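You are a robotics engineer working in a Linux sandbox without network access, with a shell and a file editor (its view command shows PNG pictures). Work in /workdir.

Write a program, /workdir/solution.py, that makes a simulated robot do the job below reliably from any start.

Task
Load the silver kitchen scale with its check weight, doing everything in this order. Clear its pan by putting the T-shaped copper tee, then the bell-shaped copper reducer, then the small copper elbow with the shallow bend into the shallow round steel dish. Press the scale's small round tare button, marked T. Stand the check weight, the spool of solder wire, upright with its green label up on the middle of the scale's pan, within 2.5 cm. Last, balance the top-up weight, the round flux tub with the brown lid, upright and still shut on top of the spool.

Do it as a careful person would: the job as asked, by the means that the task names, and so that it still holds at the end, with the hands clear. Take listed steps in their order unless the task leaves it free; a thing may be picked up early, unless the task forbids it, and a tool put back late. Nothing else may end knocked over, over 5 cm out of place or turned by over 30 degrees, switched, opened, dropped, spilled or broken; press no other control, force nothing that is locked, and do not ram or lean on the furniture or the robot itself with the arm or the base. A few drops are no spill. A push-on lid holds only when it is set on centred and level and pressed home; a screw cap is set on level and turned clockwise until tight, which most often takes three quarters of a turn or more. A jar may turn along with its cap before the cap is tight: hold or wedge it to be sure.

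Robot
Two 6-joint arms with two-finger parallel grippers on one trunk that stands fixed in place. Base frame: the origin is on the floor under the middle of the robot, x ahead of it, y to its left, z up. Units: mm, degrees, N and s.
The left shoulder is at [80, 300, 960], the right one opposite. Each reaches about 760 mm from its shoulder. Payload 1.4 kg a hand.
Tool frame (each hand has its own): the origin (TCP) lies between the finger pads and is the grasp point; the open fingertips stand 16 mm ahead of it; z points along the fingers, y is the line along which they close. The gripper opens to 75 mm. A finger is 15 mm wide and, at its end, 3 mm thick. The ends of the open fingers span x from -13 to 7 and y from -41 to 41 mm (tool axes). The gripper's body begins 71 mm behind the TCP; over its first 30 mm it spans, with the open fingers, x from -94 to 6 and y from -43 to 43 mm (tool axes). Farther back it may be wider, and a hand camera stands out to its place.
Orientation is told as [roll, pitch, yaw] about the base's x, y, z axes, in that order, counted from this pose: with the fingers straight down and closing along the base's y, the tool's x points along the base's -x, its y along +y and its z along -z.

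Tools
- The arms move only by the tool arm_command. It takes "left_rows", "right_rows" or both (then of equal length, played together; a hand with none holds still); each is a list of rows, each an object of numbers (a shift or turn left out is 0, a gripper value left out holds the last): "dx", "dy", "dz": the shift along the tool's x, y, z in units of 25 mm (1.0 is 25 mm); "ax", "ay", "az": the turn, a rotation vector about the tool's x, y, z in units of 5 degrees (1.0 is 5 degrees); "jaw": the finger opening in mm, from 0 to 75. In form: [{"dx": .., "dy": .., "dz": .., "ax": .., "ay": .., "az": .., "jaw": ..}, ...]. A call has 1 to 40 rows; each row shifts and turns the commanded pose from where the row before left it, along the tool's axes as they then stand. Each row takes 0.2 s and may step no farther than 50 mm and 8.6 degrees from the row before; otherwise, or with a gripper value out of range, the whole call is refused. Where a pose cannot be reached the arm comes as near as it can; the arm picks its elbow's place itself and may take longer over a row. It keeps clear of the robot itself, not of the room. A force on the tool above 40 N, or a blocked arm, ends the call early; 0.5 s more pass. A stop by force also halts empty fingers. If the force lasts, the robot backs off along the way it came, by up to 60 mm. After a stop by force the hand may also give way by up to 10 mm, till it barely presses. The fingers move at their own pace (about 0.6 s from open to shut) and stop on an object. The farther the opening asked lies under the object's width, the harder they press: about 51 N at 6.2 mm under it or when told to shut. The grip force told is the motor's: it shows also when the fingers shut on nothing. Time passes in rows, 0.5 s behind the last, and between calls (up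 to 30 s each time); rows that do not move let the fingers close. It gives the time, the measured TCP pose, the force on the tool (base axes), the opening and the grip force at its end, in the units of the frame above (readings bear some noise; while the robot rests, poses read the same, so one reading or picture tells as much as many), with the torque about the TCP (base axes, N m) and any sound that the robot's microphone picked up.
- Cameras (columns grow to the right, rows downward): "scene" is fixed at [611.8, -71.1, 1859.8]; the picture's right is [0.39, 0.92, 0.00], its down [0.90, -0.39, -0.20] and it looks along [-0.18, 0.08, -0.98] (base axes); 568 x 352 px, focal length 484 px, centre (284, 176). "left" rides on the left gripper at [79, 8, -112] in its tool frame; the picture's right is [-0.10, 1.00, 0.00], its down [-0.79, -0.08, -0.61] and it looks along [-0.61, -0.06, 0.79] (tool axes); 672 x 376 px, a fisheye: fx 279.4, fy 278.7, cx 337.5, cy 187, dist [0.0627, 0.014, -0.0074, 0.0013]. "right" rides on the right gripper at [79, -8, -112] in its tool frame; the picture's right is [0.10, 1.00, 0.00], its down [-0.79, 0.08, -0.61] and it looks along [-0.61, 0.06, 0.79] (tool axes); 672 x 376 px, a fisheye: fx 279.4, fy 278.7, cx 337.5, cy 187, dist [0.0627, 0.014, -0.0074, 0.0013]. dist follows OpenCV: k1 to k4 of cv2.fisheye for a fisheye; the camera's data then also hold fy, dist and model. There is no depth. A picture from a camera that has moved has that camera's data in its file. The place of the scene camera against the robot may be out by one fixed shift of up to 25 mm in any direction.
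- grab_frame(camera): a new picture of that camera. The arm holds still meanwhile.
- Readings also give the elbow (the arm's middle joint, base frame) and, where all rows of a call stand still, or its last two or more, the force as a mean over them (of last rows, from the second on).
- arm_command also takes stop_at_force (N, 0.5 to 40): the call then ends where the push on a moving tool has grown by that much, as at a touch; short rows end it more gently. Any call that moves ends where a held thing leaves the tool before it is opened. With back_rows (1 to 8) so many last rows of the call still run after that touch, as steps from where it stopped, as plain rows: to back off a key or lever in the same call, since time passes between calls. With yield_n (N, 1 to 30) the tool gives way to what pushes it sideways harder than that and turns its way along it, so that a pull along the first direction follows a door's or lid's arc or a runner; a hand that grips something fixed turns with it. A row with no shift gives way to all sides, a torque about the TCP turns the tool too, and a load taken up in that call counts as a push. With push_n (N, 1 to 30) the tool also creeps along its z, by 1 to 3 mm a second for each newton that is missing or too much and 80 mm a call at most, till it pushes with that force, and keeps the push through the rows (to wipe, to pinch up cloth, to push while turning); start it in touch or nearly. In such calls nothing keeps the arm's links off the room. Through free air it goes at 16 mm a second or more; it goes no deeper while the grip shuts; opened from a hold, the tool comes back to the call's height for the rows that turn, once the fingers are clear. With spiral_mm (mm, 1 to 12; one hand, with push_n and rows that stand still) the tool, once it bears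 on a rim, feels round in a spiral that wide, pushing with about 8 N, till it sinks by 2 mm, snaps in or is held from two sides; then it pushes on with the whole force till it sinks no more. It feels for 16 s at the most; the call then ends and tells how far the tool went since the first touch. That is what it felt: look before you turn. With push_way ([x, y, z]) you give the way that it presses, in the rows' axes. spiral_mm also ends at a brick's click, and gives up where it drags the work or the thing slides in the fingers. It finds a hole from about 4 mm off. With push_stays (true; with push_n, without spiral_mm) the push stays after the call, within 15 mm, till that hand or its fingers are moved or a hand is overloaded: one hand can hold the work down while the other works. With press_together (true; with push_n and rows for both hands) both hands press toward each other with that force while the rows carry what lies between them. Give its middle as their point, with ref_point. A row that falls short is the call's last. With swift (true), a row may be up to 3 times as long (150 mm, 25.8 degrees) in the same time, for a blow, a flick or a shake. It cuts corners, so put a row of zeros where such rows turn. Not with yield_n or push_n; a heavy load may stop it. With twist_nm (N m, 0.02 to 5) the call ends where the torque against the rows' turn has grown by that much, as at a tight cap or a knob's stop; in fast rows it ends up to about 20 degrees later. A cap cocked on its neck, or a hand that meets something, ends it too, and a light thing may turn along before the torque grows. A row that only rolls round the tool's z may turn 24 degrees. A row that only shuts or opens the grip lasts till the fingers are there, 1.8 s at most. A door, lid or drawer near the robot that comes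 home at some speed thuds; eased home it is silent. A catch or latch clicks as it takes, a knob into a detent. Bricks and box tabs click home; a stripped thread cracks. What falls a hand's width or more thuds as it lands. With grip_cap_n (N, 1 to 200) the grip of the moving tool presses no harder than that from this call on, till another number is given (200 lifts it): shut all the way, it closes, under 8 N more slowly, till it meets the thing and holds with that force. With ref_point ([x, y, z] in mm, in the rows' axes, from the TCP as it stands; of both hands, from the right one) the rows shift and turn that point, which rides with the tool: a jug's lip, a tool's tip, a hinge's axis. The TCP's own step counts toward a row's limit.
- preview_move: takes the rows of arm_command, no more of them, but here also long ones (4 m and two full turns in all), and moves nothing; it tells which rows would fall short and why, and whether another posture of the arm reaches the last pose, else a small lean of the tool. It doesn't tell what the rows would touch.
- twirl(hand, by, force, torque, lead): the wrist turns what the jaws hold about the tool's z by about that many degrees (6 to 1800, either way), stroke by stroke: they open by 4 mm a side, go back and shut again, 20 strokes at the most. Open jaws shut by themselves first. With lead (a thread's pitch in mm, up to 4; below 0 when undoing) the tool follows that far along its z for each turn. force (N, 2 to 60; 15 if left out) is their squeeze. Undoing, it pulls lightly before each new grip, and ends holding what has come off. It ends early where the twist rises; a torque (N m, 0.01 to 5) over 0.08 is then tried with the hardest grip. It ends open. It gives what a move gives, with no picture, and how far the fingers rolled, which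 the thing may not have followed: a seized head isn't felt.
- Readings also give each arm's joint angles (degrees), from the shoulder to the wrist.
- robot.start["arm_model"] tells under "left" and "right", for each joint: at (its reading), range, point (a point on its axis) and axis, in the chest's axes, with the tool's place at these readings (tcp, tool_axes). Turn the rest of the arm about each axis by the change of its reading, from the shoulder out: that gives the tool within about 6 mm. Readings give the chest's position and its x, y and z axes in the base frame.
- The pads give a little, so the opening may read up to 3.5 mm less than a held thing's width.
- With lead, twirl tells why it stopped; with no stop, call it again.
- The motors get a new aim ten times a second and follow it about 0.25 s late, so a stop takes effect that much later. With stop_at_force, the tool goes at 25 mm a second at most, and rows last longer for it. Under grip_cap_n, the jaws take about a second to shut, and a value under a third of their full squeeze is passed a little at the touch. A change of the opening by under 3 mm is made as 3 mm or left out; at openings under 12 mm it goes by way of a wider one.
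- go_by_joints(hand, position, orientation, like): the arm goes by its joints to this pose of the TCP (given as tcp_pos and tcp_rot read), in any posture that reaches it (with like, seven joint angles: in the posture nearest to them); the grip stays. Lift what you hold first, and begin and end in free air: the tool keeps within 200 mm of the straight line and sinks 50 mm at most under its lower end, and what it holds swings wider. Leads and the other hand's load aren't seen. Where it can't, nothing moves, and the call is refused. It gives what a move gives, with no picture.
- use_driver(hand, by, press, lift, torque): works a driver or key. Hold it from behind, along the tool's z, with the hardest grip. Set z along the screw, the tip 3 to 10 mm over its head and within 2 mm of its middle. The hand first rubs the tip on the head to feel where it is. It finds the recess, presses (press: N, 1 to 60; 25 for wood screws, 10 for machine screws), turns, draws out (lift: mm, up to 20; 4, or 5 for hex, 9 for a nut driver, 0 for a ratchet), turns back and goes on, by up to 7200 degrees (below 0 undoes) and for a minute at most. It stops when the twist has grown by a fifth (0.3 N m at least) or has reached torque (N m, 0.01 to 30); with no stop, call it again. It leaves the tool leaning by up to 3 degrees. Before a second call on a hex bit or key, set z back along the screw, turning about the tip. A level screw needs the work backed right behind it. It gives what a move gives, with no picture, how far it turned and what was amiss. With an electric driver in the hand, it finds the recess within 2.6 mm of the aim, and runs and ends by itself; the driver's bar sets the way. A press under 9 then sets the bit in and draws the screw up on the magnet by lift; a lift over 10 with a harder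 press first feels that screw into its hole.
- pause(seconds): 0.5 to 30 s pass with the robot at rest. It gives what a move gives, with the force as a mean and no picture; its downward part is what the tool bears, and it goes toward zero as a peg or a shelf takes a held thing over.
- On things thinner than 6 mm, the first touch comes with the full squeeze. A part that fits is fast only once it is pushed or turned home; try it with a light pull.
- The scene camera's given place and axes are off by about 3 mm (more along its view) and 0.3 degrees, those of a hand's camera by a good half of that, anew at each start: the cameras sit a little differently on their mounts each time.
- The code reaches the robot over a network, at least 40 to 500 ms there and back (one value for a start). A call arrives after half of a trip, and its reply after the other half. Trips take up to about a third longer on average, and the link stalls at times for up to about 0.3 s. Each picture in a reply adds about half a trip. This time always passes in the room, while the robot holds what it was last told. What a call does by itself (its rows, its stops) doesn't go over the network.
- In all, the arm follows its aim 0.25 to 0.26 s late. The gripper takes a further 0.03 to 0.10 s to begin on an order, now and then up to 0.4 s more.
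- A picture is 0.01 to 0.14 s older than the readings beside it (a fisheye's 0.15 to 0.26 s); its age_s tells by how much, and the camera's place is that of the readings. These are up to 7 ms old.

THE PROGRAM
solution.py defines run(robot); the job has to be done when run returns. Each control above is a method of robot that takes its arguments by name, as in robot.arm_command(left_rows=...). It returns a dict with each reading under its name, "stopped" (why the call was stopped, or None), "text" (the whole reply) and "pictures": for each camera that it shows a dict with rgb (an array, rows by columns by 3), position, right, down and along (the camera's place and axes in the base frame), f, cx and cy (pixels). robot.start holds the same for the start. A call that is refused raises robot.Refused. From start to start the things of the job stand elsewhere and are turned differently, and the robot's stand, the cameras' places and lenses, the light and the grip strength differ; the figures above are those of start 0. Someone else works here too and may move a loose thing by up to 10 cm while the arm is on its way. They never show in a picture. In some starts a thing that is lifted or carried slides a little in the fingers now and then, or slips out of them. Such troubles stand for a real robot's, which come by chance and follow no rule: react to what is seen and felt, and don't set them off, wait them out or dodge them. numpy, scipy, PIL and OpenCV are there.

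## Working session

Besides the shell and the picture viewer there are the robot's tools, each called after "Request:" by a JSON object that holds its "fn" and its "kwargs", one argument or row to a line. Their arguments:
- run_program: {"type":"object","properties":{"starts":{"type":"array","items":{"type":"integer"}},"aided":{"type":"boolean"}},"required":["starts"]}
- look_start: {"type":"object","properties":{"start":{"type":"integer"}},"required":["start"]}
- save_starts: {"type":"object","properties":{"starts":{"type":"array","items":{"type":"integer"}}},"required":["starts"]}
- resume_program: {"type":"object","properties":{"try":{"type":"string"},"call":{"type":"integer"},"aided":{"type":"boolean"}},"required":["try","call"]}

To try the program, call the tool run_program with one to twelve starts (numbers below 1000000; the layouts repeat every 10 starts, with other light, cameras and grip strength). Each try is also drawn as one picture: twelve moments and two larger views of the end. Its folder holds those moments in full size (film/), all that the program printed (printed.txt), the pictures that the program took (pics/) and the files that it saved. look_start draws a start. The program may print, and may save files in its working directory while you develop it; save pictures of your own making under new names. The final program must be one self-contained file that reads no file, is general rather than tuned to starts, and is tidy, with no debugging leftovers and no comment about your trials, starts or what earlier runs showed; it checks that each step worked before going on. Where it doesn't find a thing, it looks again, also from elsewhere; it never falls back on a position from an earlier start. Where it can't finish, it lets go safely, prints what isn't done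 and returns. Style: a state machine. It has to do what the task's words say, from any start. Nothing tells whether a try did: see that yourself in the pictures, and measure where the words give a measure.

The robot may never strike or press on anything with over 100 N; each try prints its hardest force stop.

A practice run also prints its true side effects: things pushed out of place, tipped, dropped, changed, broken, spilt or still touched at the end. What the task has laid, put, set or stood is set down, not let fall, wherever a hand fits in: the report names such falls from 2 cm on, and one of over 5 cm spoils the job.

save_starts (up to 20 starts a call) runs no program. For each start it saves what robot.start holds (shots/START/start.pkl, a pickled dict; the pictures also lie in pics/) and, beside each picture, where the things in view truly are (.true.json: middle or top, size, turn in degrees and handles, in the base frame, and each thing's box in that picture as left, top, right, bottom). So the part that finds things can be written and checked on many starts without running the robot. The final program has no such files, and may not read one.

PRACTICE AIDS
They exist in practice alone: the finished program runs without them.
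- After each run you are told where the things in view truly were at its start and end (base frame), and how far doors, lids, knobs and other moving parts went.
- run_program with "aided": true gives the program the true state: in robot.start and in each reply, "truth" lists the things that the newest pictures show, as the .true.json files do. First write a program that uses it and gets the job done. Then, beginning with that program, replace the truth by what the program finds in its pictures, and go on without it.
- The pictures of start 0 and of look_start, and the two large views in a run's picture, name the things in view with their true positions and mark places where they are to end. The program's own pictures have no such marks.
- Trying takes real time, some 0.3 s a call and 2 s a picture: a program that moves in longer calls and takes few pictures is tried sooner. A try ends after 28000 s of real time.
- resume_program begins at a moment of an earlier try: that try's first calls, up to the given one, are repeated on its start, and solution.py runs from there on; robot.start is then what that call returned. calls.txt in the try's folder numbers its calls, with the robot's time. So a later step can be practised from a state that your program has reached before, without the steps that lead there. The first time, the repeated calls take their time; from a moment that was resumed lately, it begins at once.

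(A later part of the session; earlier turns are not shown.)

```bash
cd /workdir; cat src/a_geom.py src/b_things.py src/c_fit.py
```

```text
from collections import Counter, namedtuple

import cv2
import numpy as np
from scipy.linalg import block_diag
from scipy.spatial.transform import Rotation

AHEAD, LEFT, UP = np.eye(3)
TOOL_DOWN = np.diag([-1.0, 1.0, -1.0])


class Trouble(Exception):
    """A step did not go as planned."""


def vec(*values):
    return np.array(values, float)


def unit(v):
    return v / np.maximum(np.linalg.norm(v, axis=-1, keepdims=True), 1e-9)


def turn(rotvec):
    """Rotation matrices for one or many rotation vectors."""
    rotvec = np.asarray(rotvec, float)
    angle = np.linalg.norm(rotvec, axis=-1)[..., None, None] / np.pi
    cross = np.cross(np.eye(3), rotvec[..., None, :])
    return np.eye(3) + np.sinc(angle) * cross + 0.5 * np.sinc(angle / 2) ** 2 * cross @ cross


def about(axis, radians):
    return turn(np.multiply.outer(radians, axis))


def turn_vector(R):
    return Rotation.from_matrix(R).as_rotvec()


def yawed(degrees):
    return about(UP, np.radians(degrees))


def heading(v):
    return np.degrees(np.arctan2(v[..., 1], v[..., 0]))


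def apart(a, b):
    """The distance between two points as seen from above."""
    return np.linalg.norm((a - b)[..., :2], axis=-1)


def wrap(degrees, period=360.0):
    return (degrees + period / 2) % period - period / 2


def rotate(R, v):
    return np.einsum("...ij,...j->...i", R, v)


def grid(*choices):
    """Every combination of the choices, as one flat array for each."""
    return [values.ravel() for values in np.meshgrid(*choices, indexing="ij")]


class Pose:
    """A place and axes, or an array of them."""

    def __init__(self, p, R=np.eye(3)):
        self.p, self.R = np.array(p, float), np.array(R, float)

    def __getitem__(self, index):
        return Pose(self.p[index], self.R[index])

    def __matmul__(self, inner):
        return Pose(self.p + rotate(self.R, inner.p), self.R @ inner.R)

    def inverse(self):
        back = np.swapaxes(self.R, -1, -2)
        return Pose(-rotate(back, self.p), back)

    def point(self, own):
        return self.p + self.R @ own

    def world(self, points):
        return points @ np.swapaxes(self.R, -1, -2) + self.p[..., None, :]

    def own(self, points):
        return (points - self.p) @ self.R

    def shifted(self, offset):
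        return self.moved(np.concatenate([offset, np.zeros_like(offset)], -1))

    def moved(self, twist):
        return Pose(self.p + twist[..., :3], turn(twist[..., 3:]) @ self.R)

    def twist_to(self, other):
        return np.concatenate([other.p - self.p, turn_vector(other.R @ np.swapaxes(self.R, -1, -2))], -1)


class Camera:
    """A picture and the pose it was taken from."""

    def __init__(self, picture):
        self.rgb = np.ascontiguousarray(picture["rgb"][..., :3])
        self.p = np.array(picture["position"], float)
        u, _, v = np.linalg.svd(np.array([picture[k] for k in ("right", "down", "along")], float).T)
        self.R = u @ v
        self.f = vec(picture["f"], picture.get("fy", picture["f"]))
        self.centre = vec(picture["cx"], picture["cy"])
        self.dist = np.array(picture["dist"], float) if picture.get("model") == "fisheye" else None
        r, g, b = cv2.split(cv2.GaussianBlur(self.rgb.astype(np.float32), (0, 0), 0.7))
        total = r + g + b + 40
        self.cues = cv2.merge([(2 * r - g - b) / total, (g - r) / total, np.log(total)])
        self.blind = np.zeros(self.rgb.shape[:2], np.uint8)

    def bend(self, angle):
        return 1 + np.polyval(np.r_[self.dist[::-1], 0.0], angle * angle)

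    def lens(self, q):
        if self.dist is None:
            return q[..., :2] / np.maximum(q[..., 2:], 1.0) * self.f + self.centre
        r = np.maximum(np.hypot(q[..., 0], q[..., 1]), 1e-9)
        angle = np.arctan2(r, q[..., 2])
        return q[..., :2] * (angle * self.bend(np.minimum(angle, 1.5)) / r)[..., None] * self.f + self.centre

    def project(self, points):
        return self.lens((np.asarray(points, float) - self.p) @ self.R)

    def ray(self, uv):
        x = (np.asarray(uv, float) - self.centre) / self.f
        if self.dist is None:
            return unit(np.concatenate([x, np.ones_like(x[..., :1])], -1)) @ self.R.T
        bent = np.maximum(np.linalg.norm(x, axis=-1, keepdims=True), 1e-9)
        angle = bent
        for _ in range(8):
            angle = bent / self.bend(angle)
        return np.concatenate([x * np.sin(angle) / bent, np.cos(angle)], -1) @ self.R.T

    def on_level(self, uv, z):
        d = self.ray(uv)
        return self.p + d * (z - self.p[2]) / np.minimum(d[..., 2:], -1e-3)

    def colours(self, uv, image=None):
        flat = np.asarray(uv, np.float32).reshape(len(uv), -1, 2)
        image = self.cues if image is None else image
        out = cv2.remap(image, flat, None, cv2.INTER_LINEAR, borderMode=cv2.BORDER_REPLICATE)
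        return out.reshape(uv.shape[:-1] + image.shape[2:])


# Kinds of edge: weights of the cues (warmth, greenness, brightness), inside minus outside.
WARM, LABEL, SCREEN, DARK, BRIGHT, ANY = range(6)
EDGE_CUES = np.array([[22.0, 0, 0], [0, 50.0, -1.5], [0, 90.0, 0], [0, 0, -5.0], [0, 0, 4.0], [0, 0, 9.0]])

SCALE_TOP = 18.0
PAN_MIDDLE = vec(18, 0, SCALE_TOP)
BUTTON = vec(-86, -55, SCALE_TOP + 3)
DISH_RIM, DISH_FLOOR, DISH_DEPTH, DISH_BASE = 74.5, 63.0, 42.0, 13.0
SPOOL_RADIUS, COIL_RADIUS, SPOOL_HEIGHT = 29.0, 25.4, 42.0
LID_RADIUS, LID_UNDERSIDE, TUB_HEIGHT = 38.0, 29.0, 39.0


class Cone:
    """A cut cone round the line from a to b."""

    def __init__(self, a, b, radius_a, radius_b=None):
        self.a, self.b = vec(*a), vec(*b)
        self.ra, self.rb = radius_a, radius_a if radius_b is None else radius_b
        self.length = np.linalg.norm(self.b - self.a)
        self.axis = (self.b - self.a) / self.length
        self.u = unit(np.cross(self.axis, np.eye(3)[np.argmin(np.abs(self.axis))]))
        self.v = np.cross(self.axis, self.u)
        angles = np.linspace(0, 2 * np.pi, int(16 + max(self.ra, self.rb)), endpoint=False)
        self.spokes = np.cos(angles)[:, None] * self.u + np.sin(angles)[:, None] * self.v
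        self.corners = np.vstack([self.a + self.ra * self.spokes, self.b + self.rb * self.spokes])
        ends = self.corners.reshape(2, -1, 3)[:, ::3]
        self.skin = np.vstack([self.a, *np.linspace(*ends, int(self.length // 11) + 2)])

    def contour(self, eye):
        """Points and tangents of the outline seen from eye."""
        slope = (self.rb - self.ra) / self.length
        sight = eye - self.a
        level = self.ra + slope * (sight @ self.axis)
        facing = self.spokes @ sight > level
        points, tangents = [], []
        for end, radius, side in ((self.a, self.ra, -1), (self.b, self.rb, 1)):
            spokes = self.spokes[facing != (side * (eye - end) @ self.axis > 0)]
            points.append(end + radius * spokes)
            tangents.append(np.cross(self.axis, spokes))
        off_axis = np.hypot(sight @ self.u, sight @ self.v)
        if off_axis > abs(level) and self.length > 4:
            share = ((np.arange(self.length // 3) + 0.5) / (self.length // 3))[:, None]
            for side in (-1, 1):
                angle = np.arctan2(sight @ self.v, sight @ self.u) + side * np.arccos(level / off_axis)
                spoke = np.cos(angle) * self.u + np.sin(angle) * self.v
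                start, stop = self.a + self.ra * spoke, self.b + self.rb * spoke
                points.append(start + share * (stop - start))
                tangents.append(np.tile(unit(stop - start), (len(share), 1)))
        return np.vstack(points), np.vstack(tangents)

    def distance(self, points):
        along = (points - self.a) @ self.axis
        radial = np.linalg.norm(points - self.a - along[..., None] * self.axis, axis=-1)
        out = radial - (self.ra + (self.rb - self.ra) * np.clip(along / self.length, 0, 1))
        return box_distance(np.stack([out, np.abs(along - self.length / 2) - self.length / 2], -1))


class Plate:
    """A level rectangle with round corners, reaching from its face down by depth."""

    def __init__(self, middle, half_x, half_y, corner, depth=0.0):
        self.middle, self.half, self.depth = vec(*middle), vec(half_x, half_y), depth
        ring = [vec(sx * (half_x - corner) + corner * np.cos(a), sy * (half_y - corner) + corner * np.sin(a), 0)
                for k, (sx, sy) in enumerate(((1, 1), (-1, 1), (-1, -1), (1, -1)))
                for a in np.radians(90 * k + np.linspace(0, 90, 7))]
        ring = np.array(ring + ring[:1])
        way = np.r_[0, np.cumsum(np.linalg.norm(np.diff(ring, axis=0), axis=1))]
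        stops = np.linspace(0, way[-1], int(30 + way[-1] / 10), endpoint=False)
        trace = lambda s: np.stack([np.interp(s, way, ring[:, k], period=way[-1]) for k in range(3)], -1)
        self.points, self.tangents = self.middle + trace(stops), unit(trace(stops + 0.5) - trace(stops - 0.5))
        self.corners = np.vstack([self.middle + ring, self.points])

    def contour(self, eye):
        return self.points, self.tangents

    def distance(self, points):
        offset = points - self.middle + UP * self.depth / 2
        return box_distance(np.abs(offset) - np.r_[self.half, self.depth / 2])


class DishWall:
    """The sloping wall of the dish."""

    foot, brim = vec(DISH_FLOOR, DISH_BASE), vec(DISH_RIM - 1.5, DISH_DEPTH - 1.5)

    def distance(self, points):
        offset = np.stack([np.hypot(points[..., 0], points[..., 1]), points[..., 2]], -1) - self.foot
        slope = self.brim - self.foot
        share = np.clip(offset @ slope / (slope @ slope), -0.4, 1)
        return np.linalg.norm(offset - share[..., None] * slope, axis=-1) - 2


def box_distance(excess):
    return np.linalg.norm(np.maximum(excess, 0), axis=-1) + np.minimum(excess.max(axis=-1), 0)


def upright(bottom, top, radius, top_radius=None, at=(0, 0)):
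    return Cone((*at, bottom), (*at, top), radius, top_radius)


WIRE_END = Cone((-10, 26.5, 37.5), (-95, 26.5, 37.5), 1.5)

# The parts of each thing in its own frame, hindmost first: kind of edge and shapes.
SHAPES = {
    "scale": [(ANY, [Plate((0, 0, SCALE_TOP - 2), 110, 85.5, 20, SCALE_TOP - 2)]),
              (SCREEN, [Plate((-86, 0, SCALE_TOP), 12, 30, 0.5)]),
              (DARK, [upright(SCALE_TOP, BUTTON[2] - 0.7, 8.7, at=BUTTON[:2])])],
    "dish": [(ANY, [upright(DISH_DEPTH - 3, DISH_DEPTH - 1, DISH_RIM)]),
             (BRIGHT, [upright(DISH_BASE - 0.1, DISH_BASE, DISH_FLOOR)])],
    "spool": [(ANY, [upright(0, 2.5, SPOOL_RADIUS)]), (ANY, [upright(2.5, SPOOL_HEIGHT - 2.5, COIL_RADIUS)]),
              (None, [WIRE_END]), (ANY, [upright(SPOOL_HEIGHT - 2.5, SPOOL_HEIGHT, SPOOL_RADIUS)]),
              (LABEL, [upright(SPOOL_HEIGHT, SPOOL_HEIGHT + 0.1, 25.5)])],
    "tub": [(ANY, [upright(0, LID_UNDERSIDE, 34)]),
            (WARM, [upright(LID_UNDERSIDE + 0.5, TUB_HEIGHT - 1.3, LID_RADIUS - 0.5)])],
    "tee": [(WARM, [Cone((-9, 0, -0.4), (29, 0, 1.3), 12), Cone((-18, 0, -0.8), (-9, 0, -0.4), 8.3, 12),
                    Cone((-29, 0, -1.3), (-18, 0, -0.8), 8.3), Cone((-2, 0, 0), (-2, 26, -1.6), 9)])],
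    "elbow": [(WARM, [Cone((-19.4, 0, 0), (0.5, 0, 0), 8.4), Cone((-0.4, -0.4, 0), (13.3, 13.3, 0), 8.4)])],
    "reducer": [(WARM, [upright(0, 31, 21.7), upright(31, 52, 21.7, 8.4), upright(52, 67.5, 8.4)])],
}


FITTINGS = ("tee", "reducer", "elbow")

# The ways in which a thing can lie at rest: its axes, the height of its origin, and the step of its possible yaws.
FACE_DOWN, ON_SIDE = about(AHEAD, np.pi), about(LEFT, np.pi / 2)
RESTS = {"scale": [(np.eye(3), 0, 6)], "dish": [(np.eye(3), 0, 360)], "spool": [(np.eye(3), 0, 360)],
         "tub": [(np.eye(3), 0, 360)], "reducer": [(np.eye(3), 0, 360), (ON_SIDE, 21.7, 15)],
         "tee": [(np.eye(3), 12, 15), (FACE_DOWN, 12, 15)], "elbow": [(np.eye(3), 8.8, 15)]}


class Thing(Pose):
    """A thing of the job, with its pose in the frame of the scene camera."""

    def __init__(self, name, p, R=np.eye(3)):
        super().__init__(p, R)
        self.name, self.parts = name, SHAPES[name]
        self.shapes = [shape for _, shapes in self.parts for shape in shapes]

    def at(self, pose):
        return Thing(self.name, pose.p, pose.R)

    def corners(self):
        return self.world(np.vstack([shape.corners for shape in self.shapes]))

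    def skin(self):
        return self.world(np.vstack([shape.skin for shape in self.shapes]))

    def middle(self):
        return self.point(np.vstack([shape.corners for kind, shapes in self.parts if kind is not None
                                     for shape in shapes]).mean(axis=0))

    def foot(self):
        return self.corners()[:, 2].min()


HIDDEN = 255


def paint(camera, mask, points, value):
    uv = np.clip(camera.project(points), -2000, 2000)
    cv2.fillConvexPoly(mask, cv2.convexHull(np.int32(np.round(uv * 8))), int(value), cv2.LINE_8, 3)


def part_map(camera, things):
    """Which part shows in each pixel; nearer parts get higher numbers."""
    layers = []
    for index, thing in enumerate(things):
        depth = np.linalg.norm(thing.p - camera.p) + {"scale": 500, "dish": DISH_RIM}.get(thing.name, 0)
        for k, (kind, shapes) in enumerate(thing.parts):
            layers.append((depth - k / 100, index, kind, shapes))
        if thing.name == "dish":
            layers.append((depth - 2 * DISH_RIM, index, None, None))
    layers.sort(key=lambda layer: -layer[0])
    mask = np.zeros_like(camera.blind)
    for number, (_, index, _, shapes) in enumerate(layers, 1):
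        thing = things[index]
        for hull in [shape.corners for shape in shapes] if shapes else near_wall(thing.own(camera.p)):
            paint(camera, mask, thing.world(hull), number)
    mask[camera.blind > 0] = HIDDEN
    return mask, layers


def near_wall(eye):
    """The pieces of the dish's wall that turn their outside to the eye."""
    spokes = np.array([yawed(a)[:, 0] for a in range(0, 361, 15)])
    foot, brim = spokes * DISH_FLOOR + UP * DISH_BASE, spokes * (DISH_RIM - 4) + UP * (DISH_DEPTH - 4)
    lean = (DISH_RIM - DISH_FLOOR) / DISH_DEPTH
    return [np.vstack([foot[k:k + 2], brim[k:k + 2]]) for k in range(len(spokes) - 1)
            if spokes[k] @ eye > DISH_FLOOR + lean * eye[2]]


class Outline:
    """Sample points on those edges of the things which a camera should see."""

    def __init__(self, camera, things):
        mask, layers = part_map(camera, things)
        rows = []
        for number, (_, index, kind, shapes) in enumerate(layers, 1):
            thing = things[index]
            for shape in shapes if kind is not None else []:
                points, tangents = shape.contour(thing.own(camera.p))
                rows.append(np.hstack([thing.world(points), tangents @ thing.R.T,
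                                       np.tile(np.r_[thing.point(shape.corners.mean(0)), index, kind, number],
                                               (len(points), 1))]))
        rows = np.vstack(rows)
        uv = camera.project(rows[:, :3])
        along = unit(camera.project(rows[:, :3] + 0.2 * rows[:, 3:6]) - uv)
        normal = along[:, ::-1] * vec(1, -1)
        inward = camera.project(rows[:, :3] + 0.02 * (rows[:, 6:9] - rows[:, :3])) - uv
        normal *= -np.sign(np.sum(normal * inward, axis=1, keepdims=True))
        size = vec(*mask.shape[::-1])
        at = lambda step: mask[tuple(np.clip(np.round(uv + step * normal), 0, size - 1).astype(int).T[::-1])]
        keep = (at(-1.2) == rows[:, 11]) & (at(1.8) < rows[:, 11]) & np.all((uv > 3) & (uv < size - 4), axis=1)
        self.expected = np.bincount(rows[:, 9].astype(int), minlength=len(things))
        self.points, self.uv, self.normal = rows[keep, :3], uv[keep], normal[keep]
        self.owner, self.kind = rows[keep, 9].astype(int), rows[keep, 10].astype(int)

    def evidence(self, camera, reach):
        """How much like its edge the picture looks at steps across each sample, 0 to 1."""
        steps = np.arange(-np.ceil(reach) - 1, np.ceil(reach) + 1.1, 0.5)
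        cues = camera.colours(self.uv[:, None] + steps[:, None] * self.normal[:, None])
        rise = np.einsum("nsc,nc->ns", cues[:, :-4] - cues[:, 4:], EDGE_CUES[self.kind])
        rise = np.where((self.kind == ANY)[:, None], np.abs(rise), np.maximum(rise, 0)).astype(np.float32)
        peak = cv2.dilate(rise, np.ones((1, 7), np.uint8))
        return steps[2:-2], (rise * rise / (peak * peak + 1)) ** 2

    def agreement(self, camera, count):
        """For each thing, the mean evidence on its outline and the share of that outline in sight."""
        seen = np.bincount(self.owner, minlength=count)
        if not len(self.owner):
            return np.zeros(count), np.zeros(count)
        best = self.evidence(camera, 1)[1].max(axis=1)
        return np.bincount(self.owner, best, count) / np.maximum(seen, 1), seen / np.maximum(self.expected, 1)


def fit(camera, things, slack, camera_prior=None, widths=(3, 2, 1.4, 1, 1)):
    """Move the things, and the camera if it has a prior, till their outlines lie on the picture's edges.

    slack is, for each thing, how far it may be off sideways and in height (mm), in tilt and in yaw (degrees);
    camera_prior is the mean pose and covariance of the camera. Gives the camera's covariance.
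    """
    count = 6 + 6 * len(things)
    spread = np.maximum(np.reshape(slack, (-1, 4))[:, [0, 0, 1, 2, 2, 3]], 1e-3) * np.repeat([1, np.pi / 180], 3)
    stiffness = block_diag(np.linalg.inv(camera_prior[1]) if camera_prior else 1e12 * np.eye(6),
                           np.diag(spread.ravel() ** -2.0))
    state, information = np.zeros(count), stiffness
    for width in widths:
        outline = Outline(camera, things)
        if not len(outline.owner):
            break
        if camera_prior:
            state[:6] = camera_prior[0].twist_to(camera)
        pull = np.stack([np.sum((camera.project(outline.points + 0.1 * e) - outline.uv) * outline.normal, axis=1)
                         for e in np.eye(3)], axis=1) * 10
        jacobian = np.zeros((len(pull), count))
        jacobian[:, :6] = -np.hstack([pull, np.cross(outline.points - camera.p, pull)])
        for index, thing in enumerate(things):
            own = outline.owner == index
            jacobian[own, 6 + 6 * index:12 + 6 * index] = np.hstack(
                [pull[own], np.cross(outline.points[own] - thing.p, pull[own])])
        steps, evidence = outline.evidence(camera, 3.5 * width)
        trust = np.where(outline.kind == ANY, 0.05, 0.25) / (0.5 + width * width / 2)
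        change = np.zeros(count)
        for _ in range(5):
            near = evidence * np.exp(-0.5 * ((steps - (jacobian @ change)[:, None]) / width) ** 2)
            mass = near.sum(axis=1) + 1e-9
            weight = trust * mass / (mass + 0.8)
            information = stiffness + jacobian.T @ (jacobian * weight[:, None])
            change = np.linalg.solve(information, jacobian.T @ (weight * (near @ steps) / mass) - stiffness @ state)
        state += change
        for body, step in zip([camera] + things, change.reshape(-1, 6)):
            body.p, body.R = body.p + step[:3], turn(step[3:]) @ body.R
    return np.linalg.inv(information)[:6, :6]
```

```bash
cd /workdir; cat src/d_hand.py src/f_arm.py; cat tmp/logwrap.py tmp/ex_drop.py
```

```text
# Sections of a finger from tip to root: z, how far it reaches along -x, and its thickness.
FINGER = np.array([(16, 9, 3.5), (-14, 26, 9), (-57, 58, 27), (-72, 90, 27)], float)
FINGER_EDGE = 7.0
FINGERTIP = vec(FINGER_EDGE, 0, FINGER[0, 0])
FULL_OPENING = 75.0
HAND_CAMERA, CAMERA_FOOT = vec(82, 0, -116), vec(-10, 0, -135)


def fingers(opening, depths):
    """Points round both fingers at these depths, in the tool frame."""
    sections = [(z, *(np.interp(-z, -FINGER[:, 0], FINGER[:, k]) for k in (1, 2))) for z in depths]
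    return np.array([[(x, side * (opening / 2 + y), z) for z, back, thick in sections
                      for x in np.linspace(-back, FINGER_EDGE, 3) for y in (0, thick)] for side in (-1, 1)])


def hand_body():
    return np.column_stack(grid(np.linspace(-94, 6, 4), np.linspace(-43, 43, 4), (-67, -110, -150)))


def hand_balls(opening, held=None):
    """The hand, its camera and what it holds as balls (x, y, z, radius) in the tool frame."""
    groups = [(fingers(opening, [16, 11, 5, -2, -10, -20, -32, -45, -60]).reshape(-1, 3), 0), (hand_body(), 6),
              (np.linspace(HAND_CAMERA, CAMERA_FOOT, 6), 10), (HAND_CAMERA[None], 23)]
    if held:
        groups.append((held.skin(), 0))
    return np.vstack([np.column_stack([points, np.full(len(points), radius)]) for points, radius in groups])


def blind_spots(camera, hand, opening):
    """Mark where the gripper and the lens's dark border fill a hand camera's picture."""
    pieces = [finger for k in range(3) for finger in fingers(opening - 1, FINGER[k:k + 2, 0])]
    for piece in pieces + [hand_body()]:
        paint(camera, camera.blind, hand.world(((piece[:, None] + piece) / 2).reshape(-1, 3)), 1)
    rows, columns = np.indices(camera.blind.shape)
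    camera.blind[np.hypot(columns - camera.centre[0], rows - camera.centre[1]) > 1.16 * camera.f[0]] = 1


def coarse_aim(camera, things, span):
    """Turns of the camera, up to span degrees, that bring the outlines nearest to edges of their kind."""
    outline = Outline(camera, things)
    sure = outline.kind != ANY
    if sure.sum() < 10:
        return [np.eye(3)]
    step = max(span / 9, 0.4)
    kinds = outline.kind[sure]
    slopes = []
    for weights in EDGE_CUES[:ANY]:
        cue = cv2.GaussianBlur((camera.cues @ weights).astype(np.float32), (0, 0), 1.0)
        slope = -np.dstack(np.gradient(cue)[::-1]) * 2.5
        slope *= np.linalg.norm(slope, axis=2, keepdims=True) / (1 + np.sum(slope * slope, axis=2, keepdims=True))
        slope[camera.blind > 0] = 0
        slopes.append(cv2.GaussianBlur(slope, (0, 0), 2.0 * step))
    angles = np.arange(-span, span + 1e-6, step)
    turns = Rotation.from_rotvec([(a, b, c) for a in angles for b in angles for c in angles[1::2]], degrees=True)
    sight = (outline.points[sure] - camera.p) @ camera.R
    score = np.zeros(len(turns))
    for kind in set(kinds):
        own = np.flatnonzero(kinds == kind)
        share = np.ceil(len(own) / 60)
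        own = own[::int(share)]
        uv = camera.lens(sight[own] @ turns.as_matrix())
        score += np.sqrt(share) * np.einsum("tnk,nk->t", camera.colours(uv, slopes[kind]), outline.normal[sure][own])
    best, vectors = [], turns.as_rotvec(degrees=True)
    for _ in range(3):
        k = int(np.argmax(score))
        best.append(turns[k].as_matrix())
        score[np.linalg.norm((vectors - vectors[k]) * vec(1, 1, 0.5), axis=1) < 2.5 * step] = -np.inf
    return best


class Linkage:
    """The kinematics of an arm; its joints are swing, shoulder, elbow, wrist pitch, wrist bend and roll."""

    AXES = [UP, LEFT, LEFT, LEFT, AHEAD, UP]

    def __init__(self, model, chest):
        at, ranges, points, axes = (np.delete(np.array(model[key]), 2, 0) for key in ("at", "range", "point", "axis"))
        points = points + chest
        tool = Pose(model["tcp"] + chest, Rotation.from_matrix(np.transpose(model["tool_axes"])).as_matrix())
        wrist = points[4] + axes[4] * ((points[5] - points[4]) @ axes[4])
        self.base = np.r_[points[0, :2], points[1, 2]]
        self.links = np.linalg.norm(np.diff([self.base, *points[1:4], wrist], axis=0), axis=1)
        self.wrist = (wrist - tool.p) @ tool.R
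        q = self.joints(tool)
        sense = np.sign(np.sum(axes * self.jacobian(q)[3:].T, axis=1))
        self.limits = np.sort(q[:, None] + sense[:, None] * np.radians(ranges - at[:, None]))
        self.limits[2, 0] = np.radians(10)

    def pose(self, q):
        p, R = self.base, np.eye(3)
        for k, (axis, link) in enumerate(zip(self.AXES, [AHEAD, UP, UP, UP, None, None])):
            R = R @ about(axis, q[..., k])
            if link is not None:
                p = p + R @ link * self.links[k]
        return Pose(p - R @ self.wrist, R)

    def joints(self, pose):
        """Joint angles for poses; for one that is too far away the elbow comes out straight."""
        offset, upper, fore, hand = self.links
        x, y, z = np.moveaxis(pose.p + pose.R @ self.wrist - self.base, -1, 0)
        swing = np.arctan2(y, x)
        R = about(UP, -swing) @ pose.R
        pitch = np.arctan2(R[..., 0, 2], R[..., 2, 2]) % (2 * np.pi)
        out, rise = np.hypot(x, y) - offset - hand * np.sin(pitch), z - hand * np.cos(pitch)
        elbow = np.arccos(np.clip((out ** 2 + rise ** 2 - upper ** 2 - fore ** 2) / (2 * upper * fore), -1, 1))
        shoulder = np.arctan2(out, rise) - np.arctan2(fore * np.sin(elbow), upper + fore * np.cos(elbow))
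        return np.stack([swing, shoulder, elbow, pitch - shoulder - elbow, -np.arcsin(np.clip(R[..., 1, 2], -1, 1)),
                         np.arctan2(R[..., 1, 0], R[..., 1, 1])], -1)

    def spare(self, q):
        """The degrees that are left to the nearest limit of a joint."""
        return np.degrees(np.minimum(q - self.limits[:, 0], self.limits[:, 1] - q).min(axis=-1))

    def friction(self, q):
        """How far each joint trails its command; the shoulder's friction grows with the arm's reach."""
        return np.radians([0.18, max(0.3, apart(self.pose(q).p, self.base) / 680), 0.42, 0.42, 0.33, 0.28])

    def jacobian(self, q):
        return self.pose(q).twist_to(self.pose(q + 1e-5 * np.eye(6))).T / 1e-5


def variances(mm, degrees):
    return np.diag(np.repeat([mm, np.radians(degrees)], 3) ** 2)


class PoseError:
    """How the true hand lies off its reading: a Gaussian process over the postures it was seen in."""

    def __init__(self, linkage):
        self.linkage, self.sights, self.errors, self.noises = linkage, [], [], []

    def sight(self, q, number):
        in_tool = np.kron(np.diag([2.0, np.radians(2.5)]), self.linkage.pose(q).R)
        return q, number, np.hstack([np.eye(6, 3) * 15, self.linkage.jacobian(q) * np.radians(0.7), in_tool])

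    @staticmethod
    def kernel(a, b):
        alike, recent = np.exp(-np.sum((a[0] - b[0]) ** 2)), 0.5 ** abs(a[1] - b[1])
        return a[2] @ b[2].T + alike * variances(2, 0.5) + recent * variances(0.9, 0.25)

    def add(self, q, error, noise):
        self.sights.append(self.sight(q, len(self.sights) + 1))
        self.errors.append(error)
        self.noises.append(noise + variances(0.2, 0.05))
        gram = np.block([[self.kernel(a, b) for b in self.sights] for a in self.sights])
        self.inverse = np.linalg.inv(gram + block_diag(*self.noises))

    def predict(self, q, later=0):
        """Mean and covariance of the twist from the read pose to the true one."""
        here = self.sight(q, len(self.sights) + later)
        if not self.sights:
            return np.zeros(6), self.kernel(here, here)
        cross = np.hstack([self.kernel(here, other) for other in self.sights])
        gain = cross @ self.inverse
        return gain @ np.concatenate(self.errors), self.kernel(here, here) - gain @ cross.T


JOINT_STIFFNESS = vec(80, 80, 80, 10, 10, 10) * 1000
ROW_TIME, MOST_ROWS = 0.2, 40


def tool_axes(azimuth, lean, tilt=0.0):
    """Fingers leaning out from straight down toward an azimuth, their closing line tilted out of level."""
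    return yawed(azimuth) @ about(AHEAD, np.radians(tilt)) @ about(LEFT, -np.radians(lean)) @ TOOL_DOWN


def stride(twist):
    return np.maximum(np.linalg.norm(twist[..., :3], axis=-1), 200 * np.linalg.norm(twist[..., 3:], axis=-1))


class Arm:
    """One arm, moved by true poses in the frame of the scene camera."""

    def __init__(self, robot, side):
        self.robot, self.side = robot, side
        self.linkage = Linkage(robot.start["arm_model"][side], np.array(robot.start["chest position"]))
        self.error = PoseError(self.linkage)
        self.take(robot.start)
        self.command, self.jaw = self.read, self.width
        self.bias, self.free_bias = np.zeros(6), np.zeros(6)
        self.weight, self.borne, self.lever = 0.0, 0.0, np.zeros(3)

    def take(self, reply):
        self.reply = reply
        axes = Rotation.from_euler("xyz", reply[f"{self.side}_tcp_rot"], degrees=True).as_matrix() @ TOOL_DOWN
        self.read, self.width = Pose(reply[f"{self.side}_tcp_pos"], axes), float(reply[f"{self.side}_width"])
        self.q = self.linkage.joints(self.read)

    @property
    def pose(self):
        return self.read.moved(self.error.predict(self.q)[0])

    def heard(self, sound):
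        return any(line.startswith("heard") and sound in line for line in self.reply["text"].splitlines())

    def bearing(self, point):
        return heading(point - self.linkage.base)

    def error_at(self, goal):
        return self.error.predict(self.linkage.joints(goal.moved(-self.error.predict(self.q)[0])))[0]

    def spare(self, poses, near):
        """For poses round a given one, the degrees that are left to the nearest limit of a joint."""
        return self.linkage.spare(self.linkage.joints(poses.moved(-self.error_at(near))))

    def send(self, postures, rest=2, **options):
        """Command these joint postures, a row each."""
        rows = []
        for q in postures:
            twist = self.command.twist_to(self.linkage.pose(q))
            parts = int(stride(twist) // 28) + 1
            for _ in range(parts):
                step = np.r_[twist[:3] @ self.command.R / 25, np.degrees(twist[3:] @ self.command.R) / 5] / parts
                rows.append(dict(zip(("dx", "dy", "dz", "ax", "ay", "az"), map(float, step))))
                self.command = self.command.moved(twist / parts)
        rows = [dict(row, jaw=float(self.jaw)) for row in rows + [{}] * rest]
        for first in range(0, len(rows), MOST_ROWS):
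            self.take(self.robot.arm_command(**{f"{self.side}_rows": rows[first:first + MOST_ROWS]}, **options))
            stopped = self.reply["stopped"]
            if stopped or "out of reach" in self.reply["text"]:
                self.relax()
            if stopped:
                raise Trouble(stopped.split(";")[0])

    def relax(self):
        """Make the pose that the hand has its commanded pose, after the robot has changed that by itself."""
        self.command = self.read
        position, orientation, like = (list(self.reply[f"{self.side}_{key}"]) for key in ("tcp_pos", "tcp_rot", "joint angles"))
        self.robot.go_by_joints(hand=self.side, position=position, orientation=orientation, like=like)

    def bear(self, weight, lever=None):
        """From the next move on, hold up this weight (N) at a point of the tool."""
        if weight:
            self.lever, self.free_bias = lever, self.bias
        elif self.weight:
            self.bias = self.free_bias
        self.weight = weight

    def giving(self, q, force, point):
        """How far each joint must be commanded ahead for a force at a point of the tool."""
        wrench = np.r_[force, np.cross(self.linkage.pose(q).R @ point, force)]
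        return self.linkage.jacobian(q).T @ wrench / JOINT_STIFFNESS

    def postures(self, goals, speed):
        """Joint postures, a row apart, on a way through the goals that starts and ends gently."""
        stops = [self.pose, *goals]
        twists = np.array([a.twist_to(b) for a, b in zip(stops, stops[1:])])
        marks = np.r_[0, np.cumsum(stride(twists) + 1e-6)]
        times = np.linspace(0, 1, int(np.ceil(marks[-1] / (ROW_TIME * speed))) + 2)[1:]
        shares = 0.5 * times + 0.25 * (1 - np.cos(np.pi * times))
        places = np.interp(shares * marks[-1], marks, np.arange(len(marks)))
        legs = np.minimum(places.astype(int), len(twists) - 1)
        poses = Pose([stop.p for stop in stops], [stop.R for stop in stops])[legs]
        errors = np.outer(1 - shares, self.error.predict(self.q)[0]) + np.outer(shares, self.error_at(goals[-1]))
        path = self.linkage.joints(poses.moved(twists[legs] * (places - legs)[:, None]).moved(-errors))
        if self.linkage.spare(path).min() < min(-8, self.linkage.spare(self.q) - 1):
            raise Trouble("the way is out of reach")
        return path

    def go(self, *goals, speed=130, touching=False):
        """Go through the goals, with the commands ahead of the joints by their friction and their sag."""
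        before, path, lead, commands = self.q, self.postures(goals, speed), np.zeros(6), []
        weights, self.borne = np.linspace(self.borne, self.weight, len(path) + 1)[1:], self.weight
        for q, step, weight in zip(path, np.diff([before, *path], axis=0), weights):
            lead = np.clip(lead + step / np.radians(0.06), -1, 1)
            commands.append(q + lead * self.linkage.friction(q) + self.bias + self.giving(q, UP * weight, self.lever))
        self.send(commands)
        if touching:
            return
        miss = path[-1] - self.q
        if stride(self.read.twist_to(self.linkage.pose(path[-1]))) > 45:
            raise Trouble("the arm is held up")
        slid = (np.abs(lead) > 0.99) & (np.abs(path[-1] - before) > np.radians(0.1))
        self.bias = np.clip(self.bias + 0.5 * slid * miss, -0.06, 0.06)

    def push(self, force):
        """Build up a force (N) from the fingertips, by commanding each joint as far ahead as that takes."""
        ahead = self.giving(self.q, force, FINGERTIP)
        ahead += np.sign(ahead) * self.linkage.friction(self.q) * (np.abs(ahead * JOINT_STIFFNESS) > 100)
        self.send([self.q + self.bias + share * ahead for share in np.linspace(0.2, 1, 5)], rest=3)

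    def grip(self, opening, force=200):
        self.jaw = opening
        self.send([], rest=8 if opening == 0 else 4, grip_cap_n=force)

    def look(self, things, slack):
        """Take a picture with the hand's camera and find from the things in it where the hand truly is.

        Gives the camera and the things as they fit the picture.
        """
        camera = Camera(self.robot.grab_frame(camera=self.side)["pictures"][self.side])
        blind_spots(camera, self.read, self.width)
        mount = self.read.inverse() @ camera
        mean, spread = self.error.predict(self.q, later=1)
        expected = self.read.moved(mean) @ mount
        to_camera = np.eye(6)
        to_camera[:3, 3:] = np.cross(self.read.R @ mount.p, np.eye(3))
        prior = 2 * to_camera @ spread @ to_camera.T
        doubt = np.degrees(np.sqrt(np.trace(spread[3:, 3:]) + np.trace(spread[:3, :3]) / 250 ** 2))
        camera.p, camera.R = expected.p, expected.R
        results = []
        for aim in [np.eye(3)] + coarse_aim(camera, things, float(np.clip(1.5 * doubt, 3, 12))):
            camera.p, camera.R = expected.p, expected.R @ aim
            fitted = [thing.at(thing) for thing in things]
            covariance = fit(camera, fitted, slack, (expected, prior), (6, 4, 3, 2, 1.4, 1, 1)[0 if doubt > 2 else 2:])
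            outline, off = Outline(camera, fitted), expected.twist_to(camera)
            match, share = outline.agreement(camera, len(things))
            score = np.sum((match - 0.15) * share * outline.expected) - off @ np.linalg.solve(prior, off)
            results.append((score, camera.p, camera.R, covariance, fitted))
        camera.score, camera.p, camera.R, covariance, fitted = max(results, key=lambda result: result[0])
        if camera.score > 8:
            error = self.read.twist_to(Pose(camera.p, camera.R) @ mount.inverse())
            back = np.linalg.inv(to_camera)
            own_share = np.linalg.inv(np.linalg.inv(covariance) - 0.999 * np.linalg.inv(prior))
            seen = mean + back @ own_share @ np.linalg.solve(covariance, to_camera @ (error - mean))
            self.error.add(self.q, seen, back @ own_share @ back.T)
        return camera, fitted


import pickle as _pickle, time as _time, traceback as _tb
np.set_printoptions(precision=1, suppress=True, linewidth=200)
_dbg = open('dbg.txt', 'w'); _looks = []; _clock = [0]; _job = [None]
def _d(*a): print(*a, file=_dbg, flush=True)
class _Rec:
    def __init__(s, robot):
        s._r = robot; s.start = robot.start; s.Refused = robot.Refused; s.log = [('start', {}, robot.start)]
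    def __getattr__(s, name):
        def f(**k):
            r = getattr(s._r, name)(**k); s.log.append((name, k, r)); _clock[0] = r.get('clock', _clock[0])
            extra = [l for l in r['text'].split('\n') if name == 'arm_command' and not l.startswith(('left', 'right', 'chest', 'clock', 'stops so'))]
            if extra: _d('    !', len(s.log) - 1, extra)
            return r
        return f
def _n(): return len(_job[0].robot.log) - 1
def _wrap(cls, name, after, before=None):
    f = getattr(cls, name)
    def g(s, *a, **k):
        if before: before(s, a, k)
        r = f(s, *a, **k); after(s, r, a, k); return r
    g.__name__ = name; setattr(cls, name, g)
def _look(s, r, a, k):
    cam, fitted = r; m, sh = Outline(cam, fitted).agreement(cam, len(fitted))
    _looks.append((_n(), s.side, cam.p, cam.R, [(t.name, t.p, t.R) for t in fitted], [(t.name, t.p, t.R) for t in a[0]], s.pose.p, s.pose.R))
    e = s.error.predict(s.q)[0]
    _d(f'    look {_n()} s{cam.score:.0f} err', e[:3], np.degrees(e[3:]), ' '.join(f'{t.name[:3]}{x*100:.0f}/{y*100:.0f}' + (f'd{np.linalg.norm(t.p-o.p):.0f}' if np.linalg.norm(t.p-o.p) > 1.5 else '') for t, o, x, y in zip(fitted, a[0], m, sh) if y > .05))
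_wrap(Arm, 'look', _look)
_wrap(Arm, 'go', lambda s, r, a, k: _d(f'    go {_n()} to', a[-1].p, 'miss', s.pose.p - a[-1].p, f'{np.degrees(np.linalg.norm(s.pose.twist_to(a[-1])[3:])):.1f} ln{np.degrees(np.arccos(-s.pose.R[2,2])):.0f} w{s.width} F', np.array(s.reply[s.side + '_ft_force'])))
_wrap(Arm, 'grip', lambda s, r, a, k: _d(f'    grip {_n()}', a, s.width, s.reply[s.side + '_grip_force']))
_wrap(Bench, 'seek', lambda s, r, a, k: _d(f'    seek {a[1]} {r[0]:.2f}', r[1].p, round(heading(r[1].R[:, 0])), round(r[1].R[2, 2])))
_wrap(Job, 'follow_load', lambda s, r, a, k: _d('    held', s.load().middle() - s.held.at(s.arm.pose @ s.grasp.held).middle(), f'tilt {np.degrees(np.linalg.norm(turn_vector(s.held.R @ s.grasp.held.R.T))):.0f}'))
_lk = likeness
def likeness(*a):
    r = _lk(*a)
    if _tb.extract_stack(limit=3)[0].name == '<listcomp>' and _tb.extract_stack(limit=4)[0].name == 'confirm' and _tb.extract_stack(limit=2)[0].name == '<genexpr>': _d(f'      like {r:.2f}', a[1].p)
    return r
for _name, _f in list(vars(Job).items()):
    if _name in 'clear_view survey search approach take lift carry set_down let_go aim press recover report'.split():
        _wrap(Job, _name, lambda *a: None, lambda s, a, k, _name=_name: _d(_name, s.step, s.arm and s.arm.side, 'call', _n(), 't', _clock[0]))
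def run(robot):
    rec = _Rec(robot); job = _job[0] = Job(rec)
    try: job.run()
    except BaseException: _d(_tb.format_exc()); raise
    finally:
        for n, k, r in rec.log:
            for p in r.get('pictures', {}).values(): p['rgb'] = cv2.imencode('.png', np.ascontiguousarray(p['rgb']))[1]
        _pickle.dump(rec.log, open('log.pkl', 'wb')); _pickle.dump(_looks, open('looks.pkl', 'wb'))


import random as _random
_rnd = _random.Random(); _dropped = set(); _carry = Job.carry
DROP = {"tee": (0.15, 0.75), "reducer": (0.15, 0.75), "elbow": (0.15, 0.75), "spool": (0.25, 0.8), "tub": (0.3, 0.9)}
def carry(self):
    if self.step in _dropped or self.step not in DROP:
        return _carry(self)
    _dropped.add(self.step)
    self.place = None
    above = self.plan_place()
    obstacles = Obstacles(self.bench.but(), self.bench["scale"].p[2])
    way = route(self.arm, above, hand_balls(self.arm.width, self.held), obstacles, 18 if self.step == "spool" else 14)
    share = _rnd.uniform(*DROP[self.step])
    self.arm.go(*way[:5 + int(share * (len(way) - 10)) + 1], speed=80)
    print("DROP", self.step, round(share, 2), np.round(self.bench["scale"].own(self.load().middle())))
    self.arm.grip(min(self.arm.width + 14, 75))
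    self.arm.width = 0
    raise Trouble("test drop")
Job.carry = carry
```

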